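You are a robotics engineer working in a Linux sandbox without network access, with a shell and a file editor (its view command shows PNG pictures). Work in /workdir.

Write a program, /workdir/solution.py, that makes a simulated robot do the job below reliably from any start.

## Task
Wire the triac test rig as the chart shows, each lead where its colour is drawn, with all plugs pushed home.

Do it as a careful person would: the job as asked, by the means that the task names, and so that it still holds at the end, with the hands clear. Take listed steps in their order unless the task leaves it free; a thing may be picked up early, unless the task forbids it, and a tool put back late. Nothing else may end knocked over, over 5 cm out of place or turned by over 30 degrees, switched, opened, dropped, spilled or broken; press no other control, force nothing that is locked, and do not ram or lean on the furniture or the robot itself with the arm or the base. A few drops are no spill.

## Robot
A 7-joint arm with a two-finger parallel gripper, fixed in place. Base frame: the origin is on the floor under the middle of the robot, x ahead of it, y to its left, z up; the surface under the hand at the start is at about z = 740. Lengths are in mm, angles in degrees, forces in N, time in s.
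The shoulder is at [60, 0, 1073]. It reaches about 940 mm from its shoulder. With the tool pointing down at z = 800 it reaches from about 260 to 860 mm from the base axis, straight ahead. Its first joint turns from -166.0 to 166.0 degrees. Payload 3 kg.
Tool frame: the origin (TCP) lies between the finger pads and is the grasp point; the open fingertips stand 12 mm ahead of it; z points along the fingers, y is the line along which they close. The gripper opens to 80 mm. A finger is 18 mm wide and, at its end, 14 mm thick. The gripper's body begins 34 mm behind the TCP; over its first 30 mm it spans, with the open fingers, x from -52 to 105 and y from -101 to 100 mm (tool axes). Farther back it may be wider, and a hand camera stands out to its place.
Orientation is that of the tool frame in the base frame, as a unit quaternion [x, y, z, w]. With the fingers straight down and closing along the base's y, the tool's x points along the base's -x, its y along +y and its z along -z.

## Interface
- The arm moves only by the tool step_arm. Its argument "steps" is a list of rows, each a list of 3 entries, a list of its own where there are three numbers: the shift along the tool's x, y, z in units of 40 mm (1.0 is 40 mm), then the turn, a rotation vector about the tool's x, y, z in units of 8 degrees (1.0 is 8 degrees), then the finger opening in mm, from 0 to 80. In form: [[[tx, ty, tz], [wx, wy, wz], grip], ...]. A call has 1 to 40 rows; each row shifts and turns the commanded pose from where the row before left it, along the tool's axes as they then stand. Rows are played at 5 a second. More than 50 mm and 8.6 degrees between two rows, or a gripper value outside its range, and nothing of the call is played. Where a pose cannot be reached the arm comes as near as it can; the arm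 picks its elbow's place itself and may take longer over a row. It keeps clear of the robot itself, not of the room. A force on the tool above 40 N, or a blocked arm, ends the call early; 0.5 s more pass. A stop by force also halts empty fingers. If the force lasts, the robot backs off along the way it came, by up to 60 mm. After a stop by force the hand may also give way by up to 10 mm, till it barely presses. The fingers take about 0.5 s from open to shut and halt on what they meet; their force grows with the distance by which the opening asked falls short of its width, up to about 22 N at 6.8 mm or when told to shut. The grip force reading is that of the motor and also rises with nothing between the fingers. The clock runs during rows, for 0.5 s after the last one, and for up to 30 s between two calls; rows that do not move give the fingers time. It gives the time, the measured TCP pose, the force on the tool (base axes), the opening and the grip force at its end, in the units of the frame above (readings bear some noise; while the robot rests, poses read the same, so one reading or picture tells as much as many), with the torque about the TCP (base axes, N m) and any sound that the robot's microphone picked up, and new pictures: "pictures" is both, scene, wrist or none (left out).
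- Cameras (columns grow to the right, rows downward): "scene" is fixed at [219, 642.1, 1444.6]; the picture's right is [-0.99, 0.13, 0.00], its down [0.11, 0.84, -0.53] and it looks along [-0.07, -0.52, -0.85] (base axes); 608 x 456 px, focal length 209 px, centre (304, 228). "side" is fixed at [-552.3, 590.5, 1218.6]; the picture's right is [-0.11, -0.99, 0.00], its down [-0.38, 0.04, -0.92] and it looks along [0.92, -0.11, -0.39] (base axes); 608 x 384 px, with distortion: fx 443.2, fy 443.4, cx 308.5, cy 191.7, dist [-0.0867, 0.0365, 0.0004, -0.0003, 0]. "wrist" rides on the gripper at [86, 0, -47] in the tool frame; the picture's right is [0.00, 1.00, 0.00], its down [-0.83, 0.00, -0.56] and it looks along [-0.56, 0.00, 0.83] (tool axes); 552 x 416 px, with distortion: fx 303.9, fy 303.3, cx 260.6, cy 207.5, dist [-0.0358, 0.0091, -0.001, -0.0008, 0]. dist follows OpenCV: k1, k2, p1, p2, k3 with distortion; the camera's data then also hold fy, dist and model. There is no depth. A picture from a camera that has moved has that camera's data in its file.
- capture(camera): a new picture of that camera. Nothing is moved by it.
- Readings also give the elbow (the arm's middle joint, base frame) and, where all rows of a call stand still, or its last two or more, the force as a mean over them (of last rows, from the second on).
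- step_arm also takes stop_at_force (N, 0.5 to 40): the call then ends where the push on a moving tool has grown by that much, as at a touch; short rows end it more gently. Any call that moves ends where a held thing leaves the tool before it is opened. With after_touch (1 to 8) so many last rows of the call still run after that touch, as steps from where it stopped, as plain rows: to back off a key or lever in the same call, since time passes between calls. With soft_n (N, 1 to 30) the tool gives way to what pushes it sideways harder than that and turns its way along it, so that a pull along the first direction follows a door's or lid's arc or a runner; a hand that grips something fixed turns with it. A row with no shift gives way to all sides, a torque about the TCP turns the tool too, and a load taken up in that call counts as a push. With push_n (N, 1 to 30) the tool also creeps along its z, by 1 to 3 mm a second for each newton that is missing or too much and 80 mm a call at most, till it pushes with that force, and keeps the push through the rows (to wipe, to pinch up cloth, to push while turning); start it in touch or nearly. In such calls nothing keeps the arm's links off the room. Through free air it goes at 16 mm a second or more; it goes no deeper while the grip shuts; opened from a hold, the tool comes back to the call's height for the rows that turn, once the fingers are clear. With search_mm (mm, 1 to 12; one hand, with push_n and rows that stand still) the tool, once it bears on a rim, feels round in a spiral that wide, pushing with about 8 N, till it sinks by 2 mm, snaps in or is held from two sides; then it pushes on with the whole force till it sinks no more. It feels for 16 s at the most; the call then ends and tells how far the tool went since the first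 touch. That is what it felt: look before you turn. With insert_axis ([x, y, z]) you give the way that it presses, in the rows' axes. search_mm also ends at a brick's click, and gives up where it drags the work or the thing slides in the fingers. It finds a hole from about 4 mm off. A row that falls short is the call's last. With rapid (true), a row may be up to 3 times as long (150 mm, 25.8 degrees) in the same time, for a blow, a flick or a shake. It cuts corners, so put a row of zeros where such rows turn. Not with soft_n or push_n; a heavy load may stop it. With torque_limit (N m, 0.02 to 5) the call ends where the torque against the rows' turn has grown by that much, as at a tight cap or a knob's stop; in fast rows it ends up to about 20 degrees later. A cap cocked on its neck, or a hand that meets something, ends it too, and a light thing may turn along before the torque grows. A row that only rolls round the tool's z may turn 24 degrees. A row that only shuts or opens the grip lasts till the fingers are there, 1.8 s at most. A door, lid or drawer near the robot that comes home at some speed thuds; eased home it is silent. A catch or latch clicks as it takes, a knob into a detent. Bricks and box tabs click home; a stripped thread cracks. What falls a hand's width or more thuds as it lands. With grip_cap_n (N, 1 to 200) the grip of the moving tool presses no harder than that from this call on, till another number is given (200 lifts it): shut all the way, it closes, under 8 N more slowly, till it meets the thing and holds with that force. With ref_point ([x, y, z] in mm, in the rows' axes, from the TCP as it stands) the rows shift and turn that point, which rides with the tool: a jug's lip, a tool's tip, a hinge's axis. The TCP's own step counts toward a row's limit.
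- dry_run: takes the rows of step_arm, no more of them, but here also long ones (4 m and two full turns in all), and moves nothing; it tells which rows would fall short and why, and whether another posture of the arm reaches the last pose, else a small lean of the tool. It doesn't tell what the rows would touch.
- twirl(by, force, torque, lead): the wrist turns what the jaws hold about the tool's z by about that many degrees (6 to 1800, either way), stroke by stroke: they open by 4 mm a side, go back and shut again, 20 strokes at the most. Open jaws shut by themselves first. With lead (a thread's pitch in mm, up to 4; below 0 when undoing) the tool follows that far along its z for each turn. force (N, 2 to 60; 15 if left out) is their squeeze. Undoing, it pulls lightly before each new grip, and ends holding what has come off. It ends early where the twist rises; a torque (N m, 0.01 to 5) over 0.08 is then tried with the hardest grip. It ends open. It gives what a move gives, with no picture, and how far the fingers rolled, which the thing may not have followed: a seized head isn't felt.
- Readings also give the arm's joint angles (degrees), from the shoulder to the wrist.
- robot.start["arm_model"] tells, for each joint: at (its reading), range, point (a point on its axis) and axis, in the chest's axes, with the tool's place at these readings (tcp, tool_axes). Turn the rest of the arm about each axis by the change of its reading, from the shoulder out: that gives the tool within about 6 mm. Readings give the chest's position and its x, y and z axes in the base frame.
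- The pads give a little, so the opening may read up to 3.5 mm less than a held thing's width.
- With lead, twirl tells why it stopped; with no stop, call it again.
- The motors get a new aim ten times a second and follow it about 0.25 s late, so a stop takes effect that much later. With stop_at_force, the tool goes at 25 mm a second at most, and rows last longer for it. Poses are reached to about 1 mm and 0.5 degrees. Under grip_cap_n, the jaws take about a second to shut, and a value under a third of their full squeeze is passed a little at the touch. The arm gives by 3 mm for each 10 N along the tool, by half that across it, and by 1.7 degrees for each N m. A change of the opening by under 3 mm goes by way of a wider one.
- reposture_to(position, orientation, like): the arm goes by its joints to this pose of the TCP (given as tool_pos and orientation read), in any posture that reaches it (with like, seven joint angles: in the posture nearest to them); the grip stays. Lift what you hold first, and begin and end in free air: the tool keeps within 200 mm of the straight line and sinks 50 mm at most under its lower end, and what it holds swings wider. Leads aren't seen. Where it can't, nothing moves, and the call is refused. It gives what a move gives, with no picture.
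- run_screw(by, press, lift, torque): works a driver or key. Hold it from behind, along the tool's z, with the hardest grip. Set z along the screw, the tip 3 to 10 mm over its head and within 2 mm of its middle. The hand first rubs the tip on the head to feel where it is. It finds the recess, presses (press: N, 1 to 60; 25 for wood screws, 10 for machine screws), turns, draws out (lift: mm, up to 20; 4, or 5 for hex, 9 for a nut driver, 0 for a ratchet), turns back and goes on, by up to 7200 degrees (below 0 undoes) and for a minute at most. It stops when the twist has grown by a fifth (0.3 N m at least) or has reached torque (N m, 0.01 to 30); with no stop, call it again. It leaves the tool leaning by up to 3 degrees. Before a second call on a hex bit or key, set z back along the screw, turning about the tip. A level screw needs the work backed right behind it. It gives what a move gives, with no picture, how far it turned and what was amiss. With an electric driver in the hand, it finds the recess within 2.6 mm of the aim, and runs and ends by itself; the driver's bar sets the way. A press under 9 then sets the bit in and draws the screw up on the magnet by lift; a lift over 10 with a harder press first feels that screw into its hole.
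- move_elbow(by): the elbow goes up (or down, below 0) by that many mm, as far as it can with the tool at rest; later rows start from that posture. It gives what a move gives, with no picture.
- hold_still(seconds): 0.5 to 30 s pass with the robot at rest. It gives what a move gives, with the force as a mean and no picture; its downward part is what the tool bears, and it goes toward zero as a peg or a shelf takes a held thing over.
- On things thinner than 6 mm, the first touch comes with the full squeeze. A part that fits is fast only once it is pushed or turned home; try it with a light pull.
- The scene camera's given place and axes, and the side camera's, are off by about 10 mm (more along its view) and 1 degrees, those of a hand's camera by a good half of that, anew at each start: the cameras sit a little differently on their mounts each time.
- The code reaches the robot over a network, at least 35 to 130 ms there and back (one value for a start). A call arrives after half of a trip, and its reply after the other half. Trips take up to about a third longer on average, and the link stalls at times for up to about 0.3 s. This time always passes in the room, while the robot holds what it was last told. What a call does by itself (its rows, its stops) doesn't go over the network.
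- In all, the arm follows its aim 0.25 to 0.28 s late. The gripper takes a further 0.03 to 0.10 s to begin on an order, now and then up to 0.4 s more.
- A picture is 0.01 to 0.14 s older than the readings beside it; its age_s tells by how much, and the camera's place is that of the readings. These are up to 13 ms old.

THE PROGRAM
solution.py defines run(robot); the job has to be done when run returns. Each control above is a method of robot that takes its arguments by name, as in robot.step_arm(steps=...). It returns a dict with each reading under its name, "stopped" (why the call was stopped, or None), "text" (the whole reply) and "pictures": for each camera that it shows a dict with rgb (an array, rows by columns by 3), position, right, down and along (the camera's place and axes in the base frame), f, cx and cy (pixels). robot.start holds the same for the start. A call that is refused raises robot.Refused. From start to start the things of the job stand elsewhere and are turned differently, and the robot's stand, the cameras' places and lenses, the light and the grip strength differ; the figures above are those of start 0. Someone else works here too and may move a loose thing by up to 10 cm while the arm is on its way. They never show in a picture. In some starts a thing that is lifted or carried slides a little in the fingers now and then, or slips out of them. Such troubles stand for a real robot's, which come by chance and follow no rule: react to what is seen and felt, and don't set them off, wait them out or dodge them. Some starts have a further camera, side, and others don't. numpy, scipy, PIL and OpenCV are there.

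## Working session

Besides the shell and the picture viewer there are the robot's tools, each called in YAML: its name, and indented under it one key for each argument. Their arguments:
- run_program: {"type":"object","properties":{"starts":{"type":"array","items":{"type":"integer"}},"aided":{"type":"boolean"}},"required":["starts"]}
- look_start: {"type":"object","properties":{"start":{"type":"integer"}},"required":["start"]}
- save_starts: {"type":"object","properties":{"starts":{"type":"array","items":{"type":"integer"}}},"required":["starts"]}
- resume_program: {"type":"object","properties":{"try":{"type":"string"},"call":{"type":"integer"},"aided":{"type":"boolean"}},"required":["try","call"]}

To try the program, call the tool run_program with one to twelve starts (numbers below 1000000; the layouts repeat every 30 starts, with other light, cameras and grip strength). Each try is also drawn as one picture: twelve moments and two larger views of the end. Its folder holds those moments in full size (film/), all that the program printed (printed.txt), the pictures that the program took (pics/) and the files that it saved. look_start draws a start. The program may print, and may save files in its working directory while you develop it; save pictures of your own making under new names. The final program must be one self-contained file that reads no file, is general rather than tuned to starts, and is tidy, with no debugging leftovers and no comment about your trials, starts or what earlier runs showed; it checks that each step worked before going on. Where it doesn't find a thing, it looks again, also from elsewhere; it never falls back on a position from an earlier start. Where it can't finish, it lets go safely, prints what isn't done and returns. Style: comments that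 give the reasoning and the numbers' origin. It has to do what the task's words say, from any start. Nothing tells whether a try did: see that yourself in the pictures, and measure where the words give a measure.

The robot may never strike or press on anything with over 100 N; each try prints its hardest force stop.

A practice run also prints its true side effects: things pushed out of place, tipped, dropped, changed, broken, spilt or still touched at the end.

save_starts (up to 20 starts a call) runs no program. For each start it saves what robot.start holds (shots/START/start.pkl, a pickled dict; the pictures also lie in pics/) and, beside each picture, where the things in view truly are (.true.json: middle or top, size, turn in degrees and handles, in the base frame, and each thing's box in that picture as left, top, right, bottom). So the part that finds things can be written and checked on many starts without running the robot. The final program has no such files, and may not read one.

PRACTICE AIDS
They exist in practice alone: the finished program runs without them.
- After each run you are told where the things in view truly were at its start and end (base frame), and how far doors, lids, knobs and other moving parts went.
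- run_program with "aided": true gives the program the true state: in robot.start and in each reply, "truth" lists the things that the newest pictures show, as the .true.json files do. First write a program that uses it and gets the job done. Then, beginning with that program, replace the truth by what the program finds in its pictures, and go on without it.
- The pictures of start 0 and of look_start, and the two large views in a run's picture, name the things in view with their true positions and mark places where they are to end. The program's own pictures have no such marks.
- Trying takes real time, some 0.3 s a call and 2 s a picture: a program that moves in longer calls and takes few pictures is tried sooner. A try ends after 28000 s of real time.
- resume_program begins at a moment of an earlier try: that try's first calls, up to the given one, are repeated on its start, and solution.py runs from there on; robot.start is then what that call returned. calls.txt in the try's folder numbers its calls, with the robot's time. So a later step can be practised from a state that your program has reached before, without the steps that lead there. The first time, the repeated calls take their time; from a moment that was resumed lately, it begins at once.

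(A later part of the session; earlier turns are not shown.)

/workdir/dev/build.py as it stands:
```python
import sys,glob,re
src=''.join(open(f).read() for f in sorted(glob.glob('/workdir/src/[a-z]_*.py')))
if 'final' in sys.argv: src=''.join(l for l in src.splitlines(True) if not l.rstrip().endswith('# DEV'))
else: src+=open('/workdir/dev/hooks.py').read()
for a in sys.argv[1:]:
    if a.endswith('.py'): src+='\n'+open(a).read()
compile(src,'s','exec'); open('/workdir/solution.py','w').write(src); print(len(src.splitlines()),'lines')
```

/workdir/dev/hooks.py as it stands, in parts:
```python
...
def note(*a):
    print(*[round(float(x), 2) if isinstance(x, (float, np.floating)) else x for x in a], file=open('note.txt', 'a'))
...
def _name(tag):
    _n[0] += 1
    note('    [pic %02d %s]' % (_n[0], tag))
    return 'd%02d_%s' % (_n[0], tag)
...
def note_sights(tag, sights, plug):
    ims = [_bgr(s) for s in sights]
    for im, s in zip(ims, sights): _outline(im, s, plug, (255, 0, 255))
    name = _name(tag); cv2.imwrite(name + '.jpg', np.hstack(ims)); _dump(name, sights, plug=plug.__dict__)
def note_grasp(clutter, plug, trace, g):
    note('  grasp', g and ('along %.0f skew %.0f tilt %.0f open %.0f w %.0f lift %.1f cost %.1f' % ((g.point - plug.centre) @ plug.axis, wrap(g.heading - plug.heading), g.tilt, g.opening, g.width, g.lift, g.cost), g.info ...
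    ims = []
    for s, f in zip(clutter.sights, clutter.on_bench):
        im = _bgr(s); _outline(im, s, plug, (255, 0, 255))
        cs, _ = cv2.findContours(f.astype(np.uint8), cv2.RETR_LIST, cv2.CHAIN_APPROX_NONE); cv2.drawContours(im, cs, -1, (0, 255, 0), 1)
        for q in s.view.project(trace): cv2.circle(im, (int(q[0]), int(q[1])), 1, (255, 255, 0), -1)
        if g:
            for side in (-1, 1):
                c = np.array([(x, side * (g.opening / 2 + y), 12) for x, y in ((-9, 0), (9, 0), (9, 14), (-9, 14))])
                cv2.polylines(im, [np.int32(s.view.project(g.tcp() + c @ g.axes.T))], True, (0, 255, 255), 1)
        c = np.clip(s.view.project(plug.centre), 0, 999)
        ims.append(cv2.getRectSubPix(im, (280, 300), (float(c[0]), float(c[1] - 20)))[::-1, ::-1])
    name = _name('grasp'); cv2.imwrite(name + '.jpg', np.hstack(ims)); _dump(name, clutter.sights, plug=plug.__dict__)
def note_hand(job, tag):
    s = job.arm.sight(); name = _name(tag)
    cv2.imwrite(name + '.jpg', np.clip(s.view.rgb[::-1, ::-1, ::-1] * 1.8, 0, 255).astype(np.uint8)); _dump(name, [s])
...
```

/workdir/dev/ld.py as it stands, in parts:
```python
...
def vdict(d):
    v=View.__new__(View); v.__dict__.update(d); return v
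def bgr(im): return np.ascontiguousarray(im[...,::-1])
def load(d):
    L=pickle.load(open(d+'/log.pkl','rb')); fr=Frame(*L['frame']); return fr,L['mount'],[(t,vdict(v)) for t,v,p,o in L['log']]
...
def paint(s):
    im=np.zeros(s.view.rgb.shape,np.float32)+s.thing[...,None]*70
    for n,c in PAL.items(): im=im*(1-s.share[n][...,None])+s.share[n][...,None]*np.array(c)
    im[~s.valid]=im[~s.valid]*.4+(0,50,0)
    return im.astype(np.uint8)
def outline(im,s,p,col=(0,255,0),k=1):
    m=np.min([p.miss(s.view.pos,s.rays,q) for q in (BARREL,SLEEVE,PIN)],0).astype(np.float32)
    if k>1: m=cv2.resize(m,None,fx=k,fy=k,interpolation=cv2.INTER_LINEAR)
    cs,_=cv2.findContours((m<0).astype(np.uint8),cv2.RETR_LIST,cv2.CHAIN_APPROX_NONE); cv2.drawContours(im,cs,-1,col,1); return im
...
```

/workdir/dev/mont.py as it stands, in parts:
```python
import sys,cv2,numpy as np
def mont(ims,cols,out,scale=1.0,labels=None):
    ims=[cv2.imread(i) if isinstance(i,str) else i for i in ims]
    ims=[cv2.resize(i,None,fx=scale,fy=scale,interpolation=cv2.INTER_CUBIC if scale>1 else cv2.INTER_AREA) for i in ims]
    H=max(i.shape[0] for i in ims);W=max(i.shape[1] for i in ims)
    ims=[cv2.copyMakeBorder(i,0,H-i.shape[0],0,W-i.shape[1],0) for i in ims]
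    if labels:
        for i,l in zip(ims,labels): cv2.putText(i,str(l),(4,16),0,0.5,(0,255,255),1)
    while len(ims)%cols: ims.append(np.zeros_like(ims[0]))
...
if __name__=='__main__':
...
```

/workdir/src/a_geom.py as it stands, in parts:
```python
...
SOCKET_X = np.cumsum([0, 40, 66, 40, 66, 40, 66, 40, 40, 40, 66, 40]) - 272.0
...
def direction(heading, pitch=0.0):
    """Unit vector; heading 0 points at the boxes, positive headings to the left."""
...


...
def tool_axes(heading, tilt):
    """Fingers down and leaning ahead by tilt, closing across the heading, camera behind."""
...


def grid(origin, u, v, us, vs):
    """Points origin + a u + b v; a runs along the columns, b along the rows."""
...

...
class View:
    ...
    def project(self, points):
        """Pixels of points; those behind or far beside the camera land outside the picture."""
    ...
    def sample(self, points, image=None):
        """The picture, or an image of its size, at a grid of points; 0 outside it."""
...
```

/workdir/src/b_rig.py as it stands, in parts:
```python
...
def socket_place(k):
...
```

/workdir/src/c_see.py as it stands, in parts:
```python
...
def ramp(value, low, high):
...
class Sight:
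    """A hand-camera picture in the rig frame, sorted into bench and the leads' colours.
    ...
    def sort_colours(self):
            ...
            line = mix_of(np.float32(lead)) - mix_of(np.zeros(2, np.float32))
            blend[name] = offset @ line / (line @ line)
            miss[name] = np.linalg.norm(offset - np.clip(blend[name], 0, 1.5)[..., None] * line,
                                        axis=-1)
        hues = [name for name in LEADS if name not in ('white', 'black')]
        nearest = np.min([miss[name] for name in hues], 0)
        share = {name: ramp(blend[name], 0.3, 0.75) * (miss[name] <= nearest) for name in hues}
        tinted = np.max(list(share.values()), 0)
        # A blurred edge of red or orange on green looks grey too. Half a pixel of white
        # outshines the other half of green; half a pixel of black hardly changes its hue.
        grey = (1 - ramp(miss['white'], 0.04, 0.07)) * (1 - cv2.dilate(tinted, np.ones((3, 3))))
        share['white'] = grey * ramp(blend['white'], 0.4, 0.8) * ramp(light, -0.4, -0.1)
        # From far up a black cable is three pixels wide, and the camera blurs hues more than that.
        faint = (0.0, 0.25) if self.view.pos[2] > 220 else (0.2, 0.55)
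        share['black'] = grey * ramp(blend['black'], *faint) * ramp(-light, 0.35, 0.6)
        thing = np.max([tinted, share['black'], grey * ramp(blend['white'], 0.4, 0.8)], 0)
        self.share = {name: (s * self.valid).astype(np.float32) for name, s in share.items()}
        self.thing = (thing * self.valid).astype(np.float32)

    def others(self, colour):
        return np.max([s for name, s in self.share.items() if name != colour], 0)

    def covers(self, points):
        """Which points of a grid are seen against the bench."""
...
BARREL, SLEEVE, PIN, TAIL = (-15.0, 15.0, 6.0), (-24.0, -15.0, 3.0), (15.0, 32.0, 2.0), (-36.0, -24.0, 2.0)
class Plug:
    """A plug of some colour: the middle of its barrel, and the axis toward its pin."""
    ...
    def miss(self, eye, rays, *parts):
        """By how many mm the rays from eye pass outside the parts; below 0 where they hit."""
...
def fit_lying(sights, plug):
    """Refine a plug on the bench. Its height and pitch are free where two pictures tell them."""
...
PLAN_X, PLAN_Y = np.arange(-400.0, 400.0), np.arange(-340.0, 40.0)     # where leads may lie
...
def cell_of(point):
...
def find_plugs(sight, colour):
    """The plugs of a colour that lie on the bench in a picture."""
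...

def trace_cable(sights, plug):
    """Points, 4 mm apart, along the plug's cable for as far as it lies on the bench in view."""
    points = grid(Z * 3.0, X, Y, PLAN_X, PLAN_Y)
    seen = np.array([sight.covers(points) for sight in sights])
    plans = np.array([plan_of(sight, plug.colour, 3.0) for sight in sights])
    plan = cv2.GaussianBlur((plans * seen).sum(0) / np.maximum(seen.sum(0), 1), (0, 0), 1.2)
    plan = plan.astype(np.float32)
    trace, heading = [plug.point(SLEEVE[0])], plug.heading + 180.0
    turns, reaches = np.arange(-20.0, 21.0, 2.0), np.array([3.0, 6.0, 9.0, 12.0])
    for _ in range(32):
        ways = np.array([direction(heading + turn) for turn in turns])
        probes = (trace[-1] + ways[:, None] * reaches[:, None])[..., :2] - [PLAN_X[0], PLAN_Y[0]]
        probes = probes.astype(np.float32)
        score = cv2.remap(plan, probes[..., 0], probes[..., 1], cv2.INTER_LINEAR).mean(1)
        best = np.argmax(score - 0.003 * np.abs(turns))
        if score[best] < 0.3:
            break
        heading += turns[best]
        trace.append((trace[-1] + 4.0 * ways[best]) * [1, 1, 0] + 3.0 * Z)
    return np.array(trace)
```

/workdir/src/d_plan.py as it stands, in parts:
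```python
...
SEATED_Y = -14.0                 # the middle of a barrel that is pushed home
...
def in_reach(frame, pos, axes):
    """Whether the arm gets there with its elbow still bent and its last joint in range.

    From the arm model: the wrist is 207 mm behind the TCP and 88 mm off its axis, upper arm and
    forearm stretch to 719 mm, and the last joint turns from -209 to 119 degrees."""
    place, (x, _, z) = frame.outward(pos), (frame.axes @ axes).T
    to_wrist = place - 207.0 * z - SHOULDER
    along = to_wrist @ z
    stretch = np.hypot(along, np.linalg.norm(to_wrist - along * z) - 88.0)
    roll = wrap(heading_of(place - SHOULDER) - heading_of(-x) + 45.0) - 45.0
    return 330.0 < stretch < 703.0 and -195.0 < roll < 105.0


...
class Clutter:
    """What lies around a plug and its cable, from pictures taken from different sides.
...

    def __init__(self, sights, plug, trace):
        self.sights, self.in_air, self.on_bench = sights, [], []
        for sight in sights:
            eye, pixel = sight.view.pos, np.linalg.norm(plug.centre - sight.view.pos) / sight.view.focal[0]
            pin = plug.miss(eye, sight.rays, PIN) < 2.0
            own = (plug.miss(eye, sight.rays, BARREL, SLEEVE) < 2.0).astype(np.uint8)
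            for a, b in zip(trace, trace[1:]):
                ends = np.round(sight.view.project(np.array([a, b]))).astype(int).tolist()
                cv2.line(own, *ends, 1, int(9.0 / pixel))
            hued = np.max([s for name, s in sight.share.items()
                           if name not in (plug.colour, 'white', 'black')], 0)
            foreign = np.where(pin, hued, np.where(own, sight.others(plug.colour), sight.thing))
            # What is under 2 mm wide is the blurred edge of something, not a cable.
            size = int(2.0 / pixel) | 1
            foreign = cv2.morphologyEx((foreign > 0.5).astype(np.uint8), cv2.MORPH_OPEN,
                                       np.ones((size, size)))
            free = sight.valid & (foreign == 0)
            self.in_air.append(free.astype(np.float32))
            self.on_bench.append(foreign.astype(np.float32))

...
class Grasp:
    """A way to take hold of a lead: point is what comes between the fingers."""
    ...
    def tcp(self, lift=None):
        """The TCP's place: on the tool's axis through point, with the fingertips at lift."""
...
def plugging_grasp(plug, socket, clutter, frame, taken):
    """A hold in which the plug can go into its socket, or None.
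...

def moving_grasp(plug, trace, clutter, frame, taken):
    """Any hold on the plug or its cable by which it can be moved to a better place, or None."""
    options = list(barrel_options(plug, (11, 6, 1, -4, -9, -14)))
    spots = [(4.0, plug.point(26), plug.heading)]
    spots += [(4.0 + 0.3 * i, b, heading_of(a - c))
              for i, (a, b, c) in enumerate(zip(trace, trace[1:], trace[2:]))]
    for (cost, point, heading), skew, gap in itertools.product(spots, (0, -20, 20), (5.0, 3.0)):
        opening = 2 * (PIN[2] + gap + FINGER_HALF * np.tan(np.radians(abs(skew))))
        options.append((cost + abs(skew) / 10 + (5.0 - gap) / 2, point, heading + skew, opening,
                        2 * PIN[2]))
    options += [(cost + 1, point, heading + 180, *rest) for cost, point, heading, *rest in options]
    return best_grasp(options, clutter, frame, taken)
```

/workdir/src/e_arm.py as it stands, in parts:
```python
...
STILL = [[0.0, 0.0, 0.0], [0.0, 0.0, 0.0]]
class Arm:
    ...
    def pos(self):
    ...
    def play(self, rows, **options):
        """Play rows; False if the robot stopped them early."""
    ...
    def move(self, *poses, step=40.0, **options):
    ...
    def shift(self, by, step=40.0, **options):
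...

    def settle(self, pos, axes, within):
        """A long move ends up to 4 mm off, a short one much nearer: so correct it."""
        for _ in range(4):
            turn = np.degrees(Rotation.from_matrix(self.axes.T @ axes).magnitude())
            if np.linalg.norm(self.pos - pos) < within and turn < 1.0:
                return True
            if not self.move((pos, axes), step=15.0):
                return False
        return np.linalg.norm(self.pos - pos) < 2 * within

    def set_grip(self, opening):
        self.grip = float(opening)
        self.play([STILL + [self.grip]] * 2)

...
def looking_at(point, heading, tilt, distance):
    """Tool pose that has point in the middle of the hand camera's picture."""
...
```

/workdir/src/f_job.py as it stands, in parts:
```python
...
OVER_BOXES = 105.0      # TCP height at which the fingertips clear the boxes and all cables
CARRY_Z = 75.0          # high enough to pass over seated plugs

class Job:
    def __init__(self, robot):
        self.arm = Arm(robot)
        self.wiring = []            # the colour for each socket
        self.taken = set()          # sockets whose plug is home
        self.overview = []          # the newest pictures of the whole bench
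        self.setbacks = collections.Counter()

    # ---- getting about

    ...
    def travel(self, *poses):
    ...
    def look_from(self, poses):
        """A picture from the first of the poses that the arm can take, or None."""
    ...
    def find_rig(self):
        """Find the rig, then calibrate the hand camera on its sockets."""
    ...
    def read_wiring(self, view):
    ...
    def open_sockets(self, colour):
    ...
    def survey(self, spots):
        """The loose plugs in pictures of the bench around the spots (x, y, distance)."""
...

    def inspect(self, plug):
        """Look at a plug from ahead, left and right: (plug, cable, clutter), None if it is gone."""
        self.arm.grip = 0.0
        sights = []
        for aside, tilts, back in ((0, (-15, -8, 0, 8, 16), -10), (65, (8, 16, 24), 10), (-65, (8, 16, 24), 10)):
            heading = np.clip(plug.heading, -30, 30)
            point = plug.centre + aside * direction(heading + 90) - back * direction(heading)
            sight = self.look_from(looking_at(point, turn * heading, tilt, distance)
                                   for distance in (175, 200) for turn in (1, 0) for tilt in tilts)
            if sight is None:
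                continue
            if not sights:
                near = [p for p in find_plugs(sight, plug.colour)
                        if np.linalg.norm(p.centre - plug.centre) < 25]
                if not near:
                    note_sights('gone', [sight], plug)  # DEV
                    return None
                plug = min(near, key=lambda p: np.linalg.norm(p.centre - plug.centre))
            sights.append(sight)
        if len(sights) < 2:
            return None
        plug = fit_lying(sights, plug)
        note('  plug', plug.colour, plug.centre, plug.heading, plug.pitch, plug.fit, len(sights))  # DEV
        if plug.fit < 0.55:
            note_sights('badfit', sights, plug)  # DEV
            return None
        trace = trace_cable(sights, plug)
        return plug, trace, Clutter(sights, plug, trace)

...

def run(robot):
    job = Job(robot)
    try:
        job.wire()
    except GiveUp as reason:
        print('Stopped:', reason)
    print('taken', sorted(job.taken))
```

View /workdir/v/m.png

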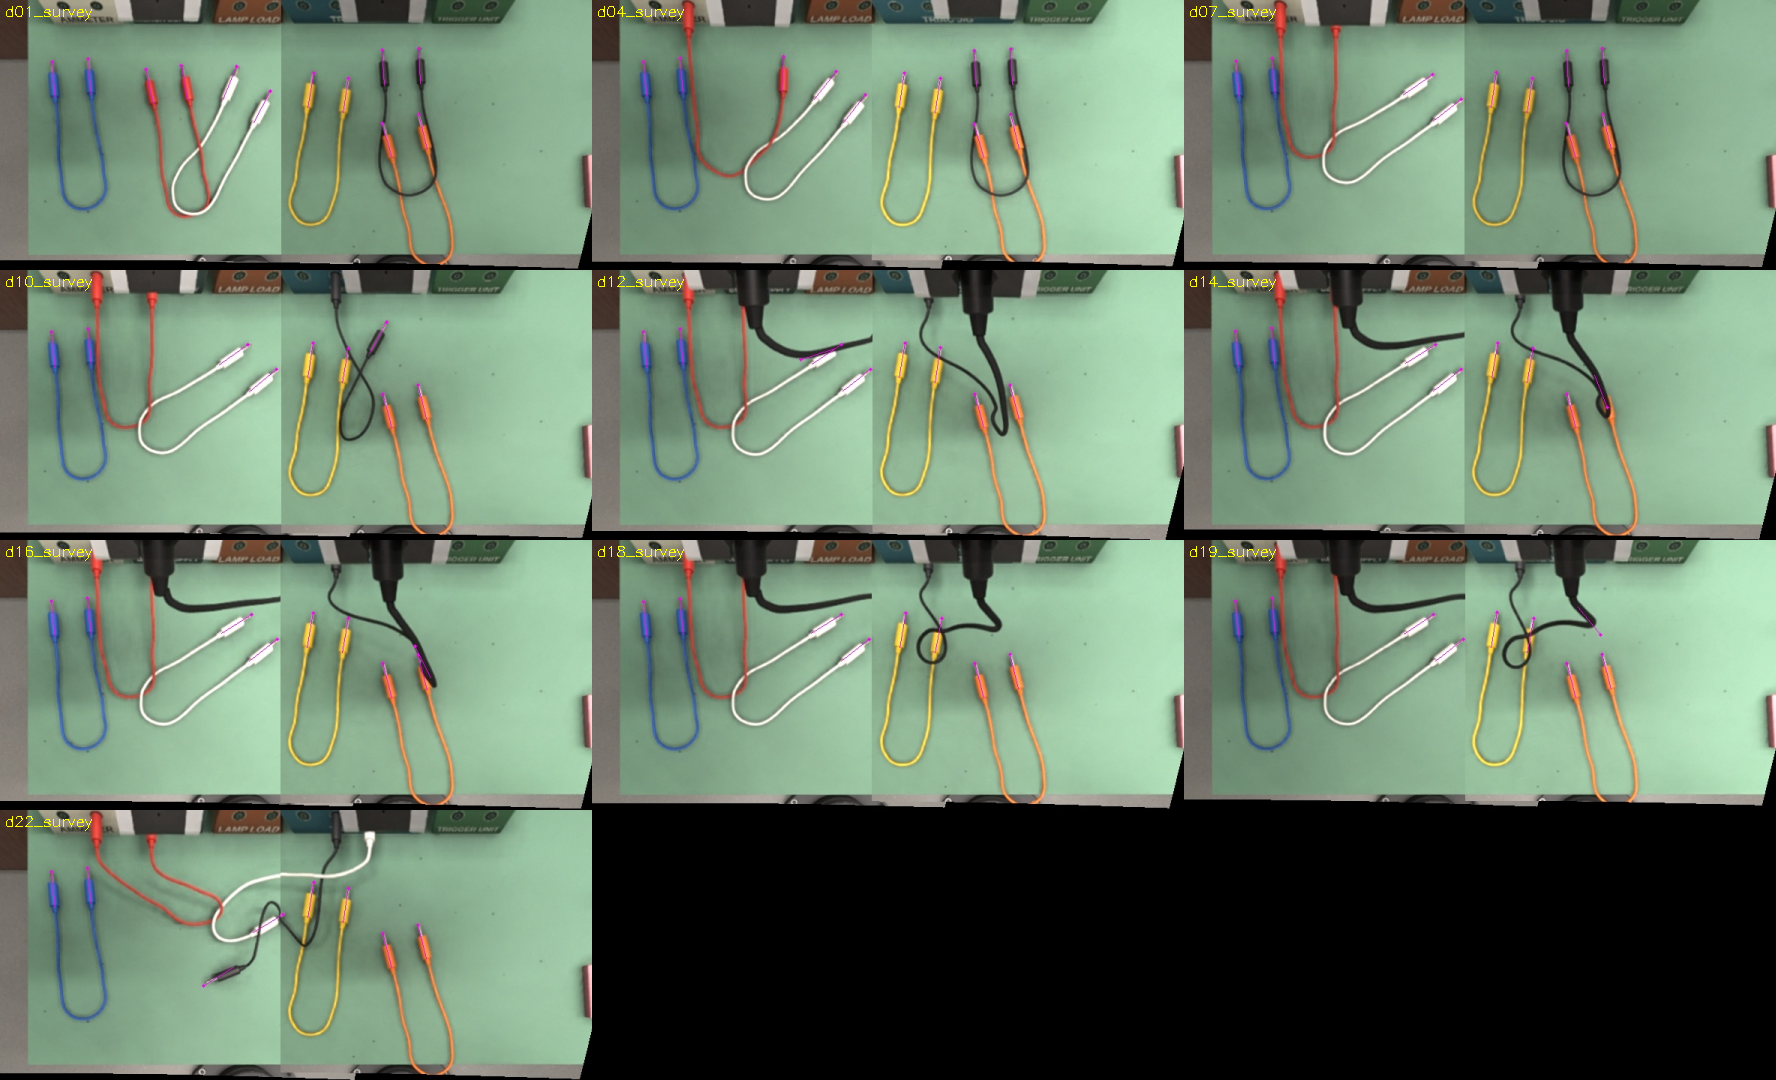

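```bash
cd /workdir/runs/009_start0 && ls -l --time-style=full-iso d*.jpg | awk '{print substr($7,1,8),$9}' | tr '\n' ' '; echo; ls -l --time-style=full-iso pics/*.png | awk '{print substr($7,4,5),substr($9,6,3)}' | tr '\n' ' '; echo; sed -n 20,48p calls.txt | cut -c1-120; grep -n 'CARRY' -B3 note.txt | head -3; awk '{print}' moves.txt | sed -n 55,72p | cut -c1-200; nproc; uptime
```

```text
23:50:45 d01_survey.jpg 23:50:55 d02_grasp.jpg 23:51:18 d03_ready.jpg 23:51:49 d04_survey.jpg 23:52:03 d05_grasp.jpg 23:52:27 d06_ready.jpg 23:52:53 d07_survey.jpg 23:53:04 d08_grasp.jpg 23:53:25 d09_ready.jpg 23:53:44 d10_survey.jpg 23:53:54 d11_grasp.jpg 23:54:34 d12_survey.jpg 23:54:41 d13_gone.jpg 23:54:55 d14_survey.jpg 23:55:02 d15_gone.jpg 23:55:16 d16_survey.jpg 23:55:32 d17_gone.jpg 23:55:49 d18_survey.jpg 23:56:20 d19_survey.jpg 23:56:59 d20_grasp.jpg 23:57:59 d21_ready.jpg 23:58:47 d22_survey.jpg 23:59:08 d23_grasp.jpg 23:59:08 d24_grasp.jpg 
00:00 000 00:00 000 00:00 000 00:00 002 00:00 005 00:00 007 00:00 010 00:00 012 00:00 015 00:00 017 00:00 019 00:00 022 00:00 024 00:00 027 00:00 030 00:00 032 00:00 034 00:00 052 00:00 061 00:00 064 00:00 067 00:00 069 00:00 071 00:00 088 00:00 096 00:00 099 00:00 101 00:00 104 00:00 106 00:00 119 00:00 126 00:00 128 00:00 131 00:00 133 00:00 135 00:00 157 00:00 159 00:00 161 00:00 164 00:00 166 00:00 168 00:00 171 00:00 173 00:00 175 00:00 178 00:00 180 00:00 182 00:00 184 00:00 187 00:00 189 00:00 191 00:00 193 00:00 206 00:00 213 00:00 215 00:00 218 00:00 220 00:00 222 
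20 36.6 s capture
21 39.2 s step_arm
22 39.3 s capture
23 45.0 s step_arm
24 45.1 s capture
25 47.1 s step_arm
26 47.2 s capture
27 48.9 s step_arm
28 49.0 s capture
29 51.3 s step_arm
30 52.3 s step_arm
31 53.3 s step_arm
32 55.1 s step_arm
33 55.9 s step_arm
34 56.7 s step_arm
35 57.5 s step_arm
36 58.3 s step_arm
37 59.5 s step_arm
38 61.9 s step_arm
39 62.7 s step_arm
40 63.5 s step_arm
41 64.3 s step_arm
42 65.1 s step_arm
43 65.2 s capture
44 67.5 s step_arm
45 70.1 s step_arm
46 70.9 s step_arm
47 72.3 s step_arm
48 73.5 s step_arm
36-  grasp ('along -4 skew 0 tilt 10 open 24 w 12 lift 0.8 cost 0.0', (np.float64(0.0), np.float64(0.0)))
37-    [pic 11 grasp]
38-  picked [ 0.9  0.5 -0.1] 11.5 [-1.  -1.5  3.3]
      t=112.1 [-166.9  -19.1   41.9] F[-0.4 -0.   0. ] op 22.4 [] None []
      t=113.3 [-168.2  -26.4   95.7] F[-0.4  1.   4.5] op 0.1 [] stopped in row 3: the held thing left the tool; the commanded pose is now the measured one ['stopped in row 3: the held thing left the 
      t=114.9 [-148.1 -151.1  241.8] F[ 0.1 -0.6 -0.5] op 0.1 [] None []
      t=118.2 [ 148.3 -146.7  247.9] F[-0.3  0.1 -0.2] op 0.1 [] None []
      t=123.4 [189.3 -45.  104.5] F[0.1 0.5 1.3] op 0.1 [] None []
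      t=125.6 [ 126.8 -103.7  101.3] F[-0.2 -0.2  0.1] op 0.1 [] None []
      t=127.3 [256.2 -98.3 101.9] F[-1.5  0.6 -0.7] op 0.1 [] None []
      t=129.6 [192.9 -86.  102.3] F[-0.6  0.1  0.1] op 24.1 [] None []
      t=131.3 [190.5 -79.8  57.9] F[-0.1  0.4  0. ] op 24.1 [] None []
      t=132.3 [191.4 -74.8  36.1] F[0.2 0.5 0.3] op 24.1 [] None []
      t=134.1 [190.6 -70.9  14.4] F[ 0.3 -1.6  0.6] op 24.1 ['stop_at_force'] None []
      t=135.3 [190.6 -70.9  14.3] F[0.  0.1 0.1] op 11.3 [] None []
      t=137.9 [ 86.6 -45.5  41. ] F[-0.1  0.  -0.2] op 11.3 [] None []
      t=138.8 [ 85.8 -44.7  43.1] F[-0.5 -0.2  0.4] op 11.3 [] None []
      t=139.6 [ 85.3 -45.   42.9] F[ 0.8  0.2 -0.7] op 11.3 [] None []
      t=140.3 [ 86.5 -44.7  41.7] F[ 0.7  0.4 -0.2] op 11.3 [] None []
      t=141.2 [ 86.4 -44.5  42.8] F[-0.1 -0.4 -0.1] op 11.3 [] None []
      t=143.6 [ 85.  -29.8  41.7] F[-0.1 -2.5 -0.1] op 11.3 ['stop_at_force'] None []
2
 00:06:51 up  1:26,  0 users,  load average: 0.08, 0.04, 0.10
```

```bash
cd /workdir/dev && cat >> ld.py <<'E'
def lp(f):
    d=pickle.load(open(f,'rb')); S=[Sight(vdict(v),*a) for v,a in d['sights']]
    p=None
    if 'plug' in d: p=Plug.__new__(Plug); p.__dict__.update(d['plug'])
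    return S,p,d
def crop(im,s,p,w=130,h=170,k=2):
    c=s.view.project(p.centre); return cv2.resize(cv2.getRectSubPix(im,(w,h),(float(c[0]),float(c[1]))),None,fx=k,fy=k,interpolation=cv2.INTER_NEAREST)
E
python - <<'E'
from ld import *
ims=[]
for n in ('d20','d11'):
    S,p,d=lp(f'/workdir/runs/009_start0/{n}_grasp.pkl')
    ims+=[crop(np.clip(bgr(s.view.rgb)*1.3,0,255).astype(np.uint8),s,p) for s in S]+[crop(outline(paint(s),s,p),s,p) for s in S]
S,p,d=lp(f'/workdir/runs/009_start0/d01_survey.pkl')
q=Plug('white',np.array([-90,-200,3.]),Y)
ims+=[crop(bgr(S[0].view.rgb),S[0],q),crop(paint(S[0]),S[0],q),crop(bgr(S[1].view.rgb),S[1],q),crop(paint(S[1]),S[1],q)]
mont(ims,6,'/workdir/v/m.png',1)
E
```

```text
(no output)
```

View /workdir/v/m.png

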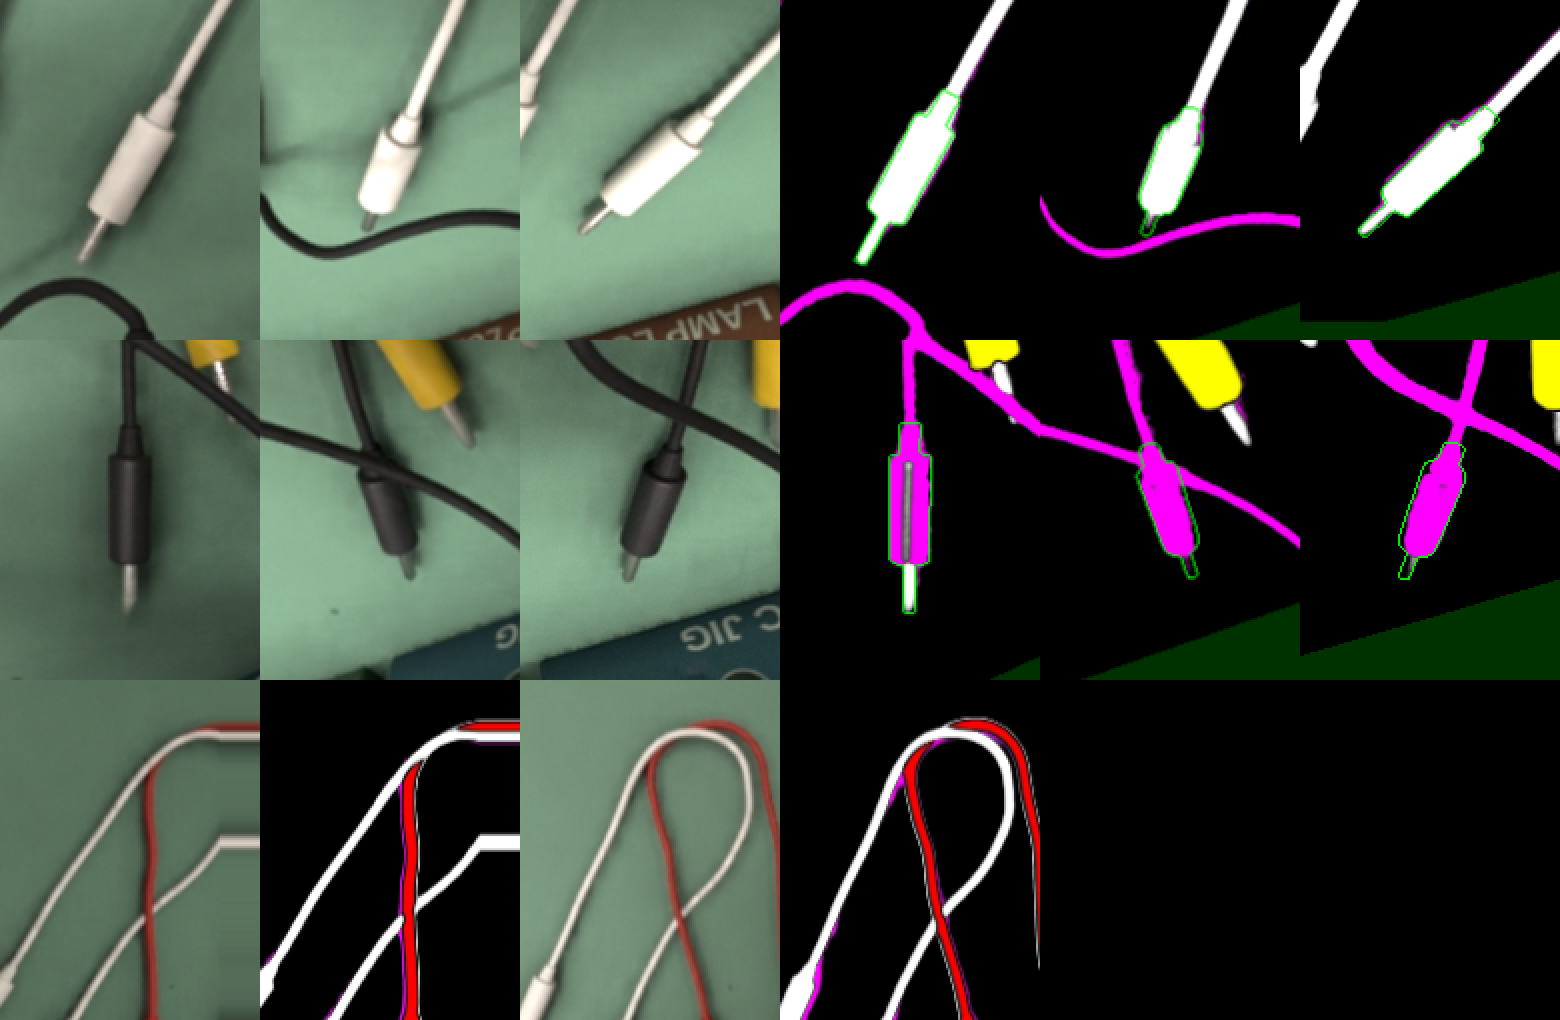

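```bash
cd /workdir && python - <<'E'
s=open('src/c_see.py').read()
a=s.index("        # A blurred edge of red or orange"); b=s.index("        self.share = {name")
s=s[:a]+'''        # A blurred edge of red or orange on green looks grey too. Half a pixel of white
        # outshines the other half of green; half a pixel of black hardly changes its hue.
        grey = (1 - ramp(miss['white'], 0.04, 0.07)) * (1 - cv2.dilate(tinted, np.ones((3, 3))))
        pale = grey * ramp(blend['white'], 0.5, 0.85)
        share['white'] = pale * ramp(light, -0.3, 0.0)
        # From far up a black cable is three pixels wide, and the camera blurs hues more than that.
        faint = (0.0, 0.25) if self.view.pos[2] > 220 else (0.2, 0.55)
        black = grey * ramp(blend['black'], *faint) * ramp(-light, 0.35, 0.6)
        # The shine along a black barrel is black too; the shaded rim of another lead is not.
        shine = np.minimum(cv2.morphologyEx(black, cv2.MORPH_CLOSE, np.ones((9, 9))), pale)
        black = np.maximum(black, shine * (light < 0.1))
        share['white'] *= 1 - black
        share['black'] = black * (1 - cv2.dilate(np.maximum(tinted, share['white']), np.ones((5, 5))))
        thing = np.max([tinted, share['black'], pale], 0)
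'''+s[b:]
s=s[:s.index("\n\ndef trace_cable")]
open('src/c_see.py','w').write(s)

s=open('src/d_plan.py').read()
s=s.replace("330.0 < stretch","240.0 < stretch")
s=s.replace("def __init__(self, sights, plug, trace):","def __init__(self, sights, plug):")
s=s.replace("""            own = (plug.miss(eye, sight.rays, BARREL, SLEEVE) < 2.0).astype(np.uint8)
            for a, b in zip(trace, trace[1:]):
                ends = np.round(sight.view.project(np.array([a, b]))).astype(int).tolist()
                cv2.line(own, *ends, 1, int(9.0 / pixel))
""","""            own = plug.miss(eye, sight.rays, BARREL, SLEEVE, TAIL) < 2.0
""")
s=s[:s.index("\n\ndef moving_grasp")]
open('src/d_plan.py','w').write(s)

s=open('src/e_arm.py').read()
a=s.index("    def settle"); b=s.index("    def set_grip")
s=s[:a]+'''    def settle(self, pos, axes, within):
        """A long move ends up to 4 mm off, a short one about 1 mm: so correct it."""
        for _ in range(3):
            turn = np.degrees(Rotation.from_matrix(self.axes.T @ axes).magnitude())
            if np.linalg.norm(self.pos - pos) < within and turn < 1.0:
                break
            if not self.move((pos, axes), step=15.0):
                return False
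        return np.linalg.norm(self.pos - pos) < 3.0

'''+s[b:]
open('src/e_arm.py','w').write(s)

s=open('src/f_job.py').read()
a=s.index("    def inspect"); b=s.index("def run(robot)")
s=s[:a]+'''    def inspect(self, plug, within):
        """Look at a plug from above, left and right: (plug, clutter), or None if it is gone."""
        self.arm.grip = 0.0
        sights = []
        for aside, tilts, back in ((0, (-15, -8, 0, 8, 16), -10), (65, (8, 16, 24), 10), (-65, (8, 16, 24), 10)):
            heading = np.clip(plug.heading, -30, 30)
            point = plug.centre + aside * direction(heading + 90) - back * direction(heading)
            sight = self.look_from(looking_at(point, turn * heading, tilt, distance)
                                   for distance in (175, 200) for turn in (1, 0) for tilt in tilts)
            if sight is None:
                continue
            if not sights:
                near = [p for p in find_plugs(sight, plug.colour)
                        if np.linalg.norm(p.centre - plug.centre) < within]
                if not near:
                    note_sights('gone', [sight], plug)  # DEV
                    return None
                plug = min(near, key=lambda p: np.linalg.norm(p.centre - plug.centre))
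            sights.append(sight)
        if len(sights) < 2:
            return None
        plug = fit_lying(sights, plug)
        note('  plug', plug.colour, plug.centre, plug.heading, plug.pitch, plug.fit, len(sights))  # DEV
        if plug.fit < 0.55:
            note_sights('badfit', sights, plug)  # DEV
            return None
        if plug.centre[2] < BARREL[2] + 1.5 and abs(plug.pitch) < 3.5:      # flat, as far as can be told
            plug.centre[2], plug.axis = BARREL[2], direction(plug.heading)
        return plug, Clutter(sights, plug)

    def crowding(self, colour):
        """How much of the other leads lies around each cell of the bench's plan."""
        points = grid(Z * 3.0, X, Y, PLAN_X, PLAN_Y)
        seen = np.array([sight.covers(points) for sight in self.overview])
        others = np.array([sight.view.sample(points, sight.others(colour)) for sight in self.overview])
        plan = (others * seen).sum(0) / np.maximum(seen.sum(0), 1)
        return cv2.GaussianBlur(plan.astype(np.float32), (0, 0), 16.0, sigmaY=20.0)

    def ranked(self, plugs):
        """The loose plugs, the best to do next first."""
        costs = []
        for plug in plugs:
            sockets = self.open_sockets(plug.colour)
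            cost = 2.0 * self.setbacks[plug.colour] - 6.0 * (len(sockets) == 1)
            cost += 10 * self.crowding(plug.colour)[cell_of(plug.centre)[::-1]] + abs(plug.heading) / 40
            # A lead hangs in the air for some 130 mm in front of its sockets, over what lies there.
            for other in plugs:
                if other.colour != plug.colour and other.centre[1] > -150:
                    cost += ramp(np.abs(other.centre[0] - SOCKET_X[sockets]).min(), 45.0, 25.0)
            costs.append(cost)
        return [plugs[i] for i in np.argsort(costs)]

    def free_place(self, colour, preference):
        """(cost, point) of the barest place for a plug; preference(x, y) adds to the cost."""
        points = grid(Z * BARREL[2], X, Y, PLAN_X, PLAN_Y)
        x, y = points[..., 0], points[..., 1]
        cost = 30 * self.crowding(colour) + np.abs(y + 150) / 60 + preference(x, y)
        cost[(np.abs(x) > 290) | (y > -100) | (y < -200)] = np.inf
        best = np.unravel_index(cost.argmin(), cost.shape)
        return cost[best], points[best]

    def plan_lead(self, colour):
        """The socket to use first, and the place where the other plug is to wait meanwhile.

        That place is on the side of its own socket, far enough from the first for the cable to
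        lie in an easy bow, and near enough for it to stay slack."""
        plans = []
        for first, second in itertools.permutations(self.open_sockets(colour)):
            def preference(x, y):
                aside = (x - SOCKET_X[first]) * np.sign(second - first)
                reach = [in_reach(self.arm.frame, *hanging_over(np.array([at, -110.0, 0.0])))
                         for at in PLAN_X[::20]]
                return (np.abs(aside - 110) / 100 + 9 * ramp(aside, 70, 30) + 9 * ramp(aside, 190, 250)
                        + 20 * ~np.repeat(reach, 20))
            plans.append(self.free_place(colour, preference) + (first,))
        return min(plans, key=lambda plan: plan[0])[1:]

    # ---- handling

    def release(self, opening):
        self.arm.set_grip(opening)
        self.travel()

    def pick(self, grasp):
        """Take hold of a lead; False, with the hand open and raised, if that failed."""
        arm = self.arm
        arm.grip = grasp.opening
        self.travel((grasp.tcp(OVER_BOXES - 15), grasp.axes))
        down = (arm.move((grasp.tcp(45.0), grasp.axes), step=25.0)
                and arm.settle(grasp.tcp(22.0), grasp.axes, 1.0))
        if down:
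            arm.move((grasp.tcp(grasp.lift), grasp.axes), step=4.0, stop_at_force=4.0)
            down = arm.pos[2] < grasp.tcp()[2] + 5.0 if arm.reply['stopped'] else True
        if down:
            if arm.reply['stopped']:
                arm.shift(0.8 * Z)
            else:
                arm.settle(grasp.tcp(), grasp.axes, 0.8)
            arm.set_grip(0.0)
            note('  picked', arm.pos - grasp.tcp(), arm.opening, arm.force)  # DEV
            if self.holds(grasp):
                return True
        note('  PICK FAILED')  # DEV
        self.release(grasp.opening)
        return False

    def holds(self, grasp):
        """The pads give by 0.4 to 1.5 mm; a cable caught beside a barrel adds 3 mm or more."""
        return grasp.width - 2.8 < self.arm.opening < grasp.width + 1.2

    def draw_out(self, place, socket):
        """Lift the held lead till it hangs free of all others, and lay its other plug at place."""
        arm = self.arm
        start = arm.pos
        top = hanging_over(np.array([np.clip(start[0], -280, 280), -140.0, 0.0]))
        while not in_reach(arm.frame, *top):
            top = (top[0] + 10 * X, top[1])
        middle = (start + top[0]) / 2
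        if not arm.move((start * [1, 1, 0] + [0, -8.0, CARRY_Z], arm.axes), (middle, top[1]), step=20.0):
            return False
        note_side(self, 'half')  # DEV
        if not arm.move(top, step=20.0, stop_at_force=8.0):
            return False
        note_side(self, 'top')  # DEV
        over, axes = hanging_over(place + PIN[1] * Y)
        if not arm.move((over, axes), step=20.0):
            return False
        note_side(self, 'over')  # DEV
        # Drawn backward as it touches down, the plug falls over with its pin toward the boxes.
        flat = over + [0, -120.0, -190.0]
        bow = np.array([(place[0] + SOCKET_X[socket]) / 2, place[1] - 20.0, 160.0])
        if not arm.move((over - 45 * Z, axes), (flat, axes), step=15.0):
            return False
        note_side(self, 'flat')  # DEV
        return arm.move((bow, axes), step=20.0)

    def plug_in(self, held, socket, grasp):
        """Carry the held plug (given in the tool frame) to its socket and push it home."""
        arm = self.arm
        axes = tool_axes(0, np.degrees(np.arctan2(held.axis[2], -held.axis[0])))

        def at(y):
            """The TCP's place with the barrel's middle at y on the socket's axis."""
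            return socket_place(socket) + y * Y - axes @ held.centre

        ready = at(-PIN[1] - 8.0)
        over = ready * [1, 1, 0] + [0, -25.0, CARRY_Z]
        lifted = [(arm.pos * [1, 1, 0] + [0, -8.0, CARRY_Z], arm.axes)] if arm.pos[2] < CARRY_Z else []
        if not (arm.move(*lifted, (over, axes), (ready, axes), step=25.0)
                and self.holds(grasp) and arm.settle(ready, axes, 0.8)):
            note('  CARRY FAILED')  # DEV
            return False
        note_hand(self, 'ready')  # DEV
        arm.snapped = False
        arm.move((at(-PIN[1] + 8.0), axes), step=2.5, stop_at_force=6.0)
        if arm.reply['stopped'] and arm.pos[1] < at(-PIN[1] + 5.0)[1]:
            note('  RIM', arm.pos - at(-PIN[1]))  # DEV
            arm.play([STILL + [0.0]] * 2, push_n=10.0, search_mm=6.0, insert_axis=(arm.axes.T @ Y).tolist())
        arm.shift((at(SEATED_Y + 10.0)[1] - arm.pos[1]) * Y, step=2.0, stop_at_force=15.0)
        note('  pushed', arm.pos - at(SEATED_Y), arm.snapped, arm.force)  # DEV
        if not arm.snapped:
            note_hand(self, 'nosnap')  # DEV
            arm.move((ready, axes), step=5.0)
            return False
        self.release(22.0)
        self.taken.add(socket)
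        return True

    def put_down(self, grasp, colour):
        """Lay the held plug on a bare place nearby."""
        arm = self.arm
        if arm.opening > 2.0:
            here = arm.pos
            _, place = self.free_place(colour, lambda x, y: np.abs(x - here[0]) / 60)
            goal = Grasp(place, 0.0, grasp.tilt, grasp.opening, grasp.width, 0)
            arm.move((here * [1, 1, 0] + max(here[2], CARRY_Z) * Z, arm.axes), (goal.tcp(60.0), goal.axes),
                     (goal.tcp(16.0), goal.axes), step=20.0)
            arm.move((goal.tcp(grasp.lift + 1.0), goal.axes), step=4.0, stop_at_force=4.0)
        self.release(grasp.width + 8.0)

    def fit_one(self, plug, within=25.0):
        """Plug in a loose plug, and its mate after it. None if it cannot be taken where it lies."""
        arm, colour = self.arm, plug.colour
        note('try', plug.colour, plug.centre, plug.heading)  # DEV
        seen = self.inspect(plug, within)
        if seen is None:
            return False
        plug, clutter = seen
        sockets = self.open_sockets(colour)
        place, socket = self.plan_lead(colour) if len(sockets) == 2 else (None, sockets[0])
        grasp = plugging_grasp(plug, socket, clutter, arm.frame, self.taken)
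        note('  socket', socket, 'place', place)  # DEV
        note_grasp(clutter, plug, grasp)  # DEV
        if grasp is None:
            return None
        if not self.pick(grasp):
            return False
        # The fingers have centred the plug and squared it up; its height and pitch are as it lay.
        axis = direction(grasp.heading, plug.pitch)
        centre = grasp.point - (grasp.point - plug.centre) @ plug.axis * axis
        held = Plug(colour, (centre - arm.pos) @ arm.axes * [1, 0, 1], axis @ arm.axes)
        if not ((place is None or self.draw_out(place, socket)) and self.plug_in(held, socket, grasp)):
            self.put_down(grasp, colour)
            return False
        if place is not None:
            self.fit_one(Plug(colour, place, Y), 90.0)
        return True

    def wire(self):
        self.read_wiring(self.find_rig())
        failures = 0
        while len(self.taken) < len(SOCKET_X) and failures < 3:
            sides = (-150, 150) if self.arm.pos[0] < 0 else (150, -150)
            done = None
            for plug in self.ranked(self.survey([(x, -125, 330) for x in sides]))[:4]:
                done = self.fit_one(plug)
                if done is not None:
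                    self.setbacks[plug.colour] += not done
                    break
            failures += not done
        self.survey([(x, -125, 330) for x in (-150, 150)])


'''+s[b:]
s=s.replace("""class Job:
    def __init__""",'''def hanging_over(point):
    """Tool pose at which a lead held by one plug hangs with the other clear of the cables at point."""
    return point * [1, 1, 0] + [0, 50.0, 460.0], tool_axes(0, 25)


class Job:
    def __init__''')
open('src/f_job.py','w').write(s)

s=open('dev/hooks.py').read()
s=s.replace("def note_grasp(clutter, plug, trace, g):","def note_grasp(clutter, plug, g):").replace("        for q in s.view.project(trace): cv2.circle(im, (int(q[0]), int(q[1])), 1, (255, 255, 0), -1)\n","").replace(", g.info))",", [int(i) for i in g.info]))")
s+='''
_sides = [0]
def note_side(job, tag):
    _sides[0] += 1
    if _sides[0] > 12: return
    cam = 'side' if 'side' in job.arm.robot.start['pictures'] else 'scene'
    im = job.arm.robot.capture(camera=cam)['pictures'][cam]['rgb']
    note('    ', tag, job.arm.pos, job.arm.force, job.arm.opening, job.arm.reply['joint angles'])
    cv2.imwrite(_name('side_' + tag) + '.jpg', np.ascontiguousarray(im[..., ::-1]))
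'''
open('dev/hooks.py','w').write(s)
E
cd dev; sed -i 's/^mont(\[ims.*$//' t9.py; python t9.py | grep -v '^yel\|^None' | sed 's/  */ /g' | cut -c1-330 | sed -n 2,12p; cd ..; python dev/build.py
```

```text
survey 0.4 1.7 red 1.26 0.92 (1.1,0.5,-0) red 1.27 0.91 (1.0,0.2,0) yel 1.25 0.91 (1.0,-0.9,-1) blu 1.28 0.91 (0.2,0.0,-0) blu 1.28 0.92 (1.0,0.1,-0) whi 1.29 0.90 (1.6,-2.3,-1)
survey 0.3 1.8 ora 1.30 0.90 ora 1.27 0.91 yel 1.30 0.92 (0.5,0.7,-0) whi 1.30 0.91 (2.5,0.8,1) bla 1.20 0.88 (1.4,-0.3,-0) bla 1.17 0.85 (1.8,-0.3,0)
close 0.4 1.7 ora 1.30 0.91 ora 1.30 0.91 yel 1.24 0.91 (0.5,1.6,0) bla 1.21 0.84 (3.0,0.7,2) bla 1.21 0.86 (2.5,-0.3,-0)
close 0.4 1.6 yel 1.26 0.92 (0.7,-0.3,-1) yel 1.25 0.92 (1.1,0.4,-1) whi 1.27 0.92 (1.6,-0.2,-0) whi 1.25 0.92 (2.1,-1.3,-0) bla 1.25 0.76 (2.9,-2.9,-3)
close 0.3 1.3 red 1.28 0.92 (1.6,0.2,0) red 1.28 0.92 (1.5,0.1,1) blu 1.30 0.92 (0.4,-0.1,-0) blu 1.30 0.92 (0.9,0.2,0) whi 1.20 0.85 (2.5,-4.2,-2)
5 [442.4 634.19 740.23] 0.0722813313279147
survey 0.4 1.7 red 1.27 0.91 (1.1,1.1,-0) red 1.27 0.92 (0.6,0.5,-1) yel 1.28 0.92 (1.1,-0.4,-1) yel 1.26 0.90 (2.0,-0.0,-1) blu 1.28 0.92 (1.3,0.9,-1) blu 1.29 0.92 (0.9,1.2,-0) whi 1.25 0.87 (1.3,-2.3,-2) whi 1.24 0.89 (2.0,-1.7,-1)
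survey 0.3 1.5 ora 1.27 0.91 ora 1.26 0.92 yel 1.30 0.91 (1.2,1.5,0) yel 1.32 0.92 (0.9,1.3,1) whi 1.25 0.90 (2.0,1.0,0) whi 1.29 0.91 (2.9,1.6,1) bla 1.23 0.90 (0.5,0.8,1) bla 1.23 0.88 (0.4,1.6,1)
close 0.3 1.1 ora 1.28 0.91 ora 1.29 0.92 bla 1.26 0.90 (1.5,1.2,-0) bla 1.27 0.85 (2.4,3.3,3)
close 0.3 1.2 yel 1.28 0.91 (1.7,0.5,-0) yel 1.29 0.91 (1.2,0.6,-0) whi 1.19 0.88 (1.4,0.1,-0) whi 1.21 0.89 (2.2,0.7,-0)
close 0.3 0.9 red 1.26 0.91 (0.5,0.0,-0) red 1.29 0.91 (0.9,0.9,-0) blu 1.29 0.92 (1.3,1.0,-1) blu 1.31 0.92 (0.9,1.5,-0)
1187 lines
```

run_program:
  starts: [0,4]

```text
start 0: the program ran to its end; ended at 628 s after 381 calls; force stops 1, the hardest at 40 N; side effects: none; picture: runs/010_start0/film.png
truly, at the start (base frame, mm): red lead middle [111.0, 553.0, 744.0]; red plug middle [153.0, 654.0, 746.0], turned -33.0 degrees; red plug middle [190.0, 623.0, 746.0], turned -34.0 degrees; yellow lead middle [230.0, 419.0, 743.0]; yellow plug middle [300.0, 500.0, 746.0], turned -54.0 degrees; yellow plug middle [329.0, 461.0, 746.0], turned -54.0 degrees; blue lead middle [21.0, 655.0, 743.0]; blue plug middle [69.0, 751.0, 746.0], turned -40.0 degrees; blue plug middle [106.0, 721.0, 746.0], turned -40.0 degrees; black lead middle [340.0, 357.0, 744.0]; black plug middle [390.0, 451.0, 746.0], turned -41.0 degrees; black plug middle [427.0, 419.0, 746.0], turned -41.0 degrees; white lead middle [134.0, 528.0, 743.0]; white plug middle [231.0, 582.0, 746.0], turned -68.0 degrees; white plug middle [238.0, 531.0, 746.0], turned -72.0 degrees; orange lead middle [294.0, 276.0, 743.0]
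truly, at the end (base frame, mm): red lead middle [102.0, 683.0, 762.0]; red plug middle [165.0, 754.0, 774.0], turned -45.0 degrees; red plug middle [211.0, 708.0, 774.0], turned -46.0 degrees; yellow lead middle [151.0, 645.0, 770.0]; yellow plug middle [286.0, 633.0, 774.0], turned 135.0 degrees; yellow plug middle [136.0, 783.0, 774.0], turned -45.0 degrees; blue lead middle [266.0, 508.0, 757.0]; blue plug middle [315.0, 605.0, 774.0], turned -45.0 degrees; blue plug middle [361.0, 558.0, 774.0], turned -45.0 degrees; black lead middle [252.0, 543.0, 755.0]; black plug middle [240.0, 679.0, 774.0], turned -45.0 degrees; black plug middle [390.0, 530.0, 774.0], turned -45.0 degrees; white lead middle [147.0, 622.0, 745.0]; white plug middle [234.0, 600.0, 746.0], turned 85.0 degrees; white plug middle [240.0, 559.0, 746.0], turned 53.0 degrees; orange lead middle [401.0, 377.0, 768.0]
taken [0, 1, 2, 3, 4, 5, 6, 7, 9, 10]

start 4: the program ran to its end; ended at 497 s after 324 calls; force stops 0; side effects: none; picture: runs/010_start4/film.png
truly, at the start (base frame, mm): red lead middle [609.0, 270.0, 743.0]; red plug middle [720.0, 260.0, 746.0], turned -120.0 degrees; red plug middle [696.0, 218.0, 746.0], turned -120.0 degrees; yellow lead middle [644.0, 64.0, 743.0]; yellow plug middle [752.0, 54.0, 746.0], turned -106.0 degrees; yellow plug middle [737.0, 9.0, 746.0], turned -108.0 degrees; blue lead middle [559.0, 332.0, 743.0]; blue plug middle [665.0, 351.0, 746.0], turned -93.0 degrees; blue plug middle [663.0, 303.0, 746.0], turned -93.0 degrees; black lead middle [658.0, -96.0, 743.0]; black plug middle [756.0, -52.0, 746.0], turned -79.0 degrees; black plug middle [766.0, -99.0, 746.0], turned -79.0 degrees; white lead middle [654.0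, 98.0, 745.0]; white plug middle [743.0, 148.0, 746.0], turned -78.0 degrees; white plug middle [764.0, 116.0, 746.0], turned -71.0 degrees; orange lead middle [563.0, -138.0, 744.0]
truly, at the end (base frame, mm): red lead middle [714.0, 267.0, 765.0]; red plug middle [800.0, 251.0, 774.0], turned 91.0 degrees; red plug middle [800.0, 317.0, 774.0], turned -90.0 degrees; yellow lead middle [710.0, 251.0, 774.0]; yellow plug middle [800.0, 357.0, 774.0], turned -90.0 degrees; yellow plug middle [800.0, 145.0, 774.0], turned -90.0 degrees; blue lead middle [697.0, 74.0, 757.0]; blue plug middle [800.0, 105.0, 774.0], turned -90.0 degrees; blue plug middle [800.0, 39.0, 774.0], turned -90.0 degrees; black lead middle [658.0, -97.0, 743.0]; black plug middle [756.0, -51.0, 746.0], turned -79.0 degrees; black plug middle [766.0, -99.0, 746.0], turned -78.0 degrees; white lead middle [705.0, -107.0, 762.0]; white plug middle [800.0, -187.0, 774.0], turned -90.0 degrees; white plug middle [800.0, -41.0, 774.0], turned 90.0 degrees; orange lead middle [697.0, -119.0, 761.0]
taken [0, 1, 2, 4, 5, 6, 8, 9, 10, 11]
```

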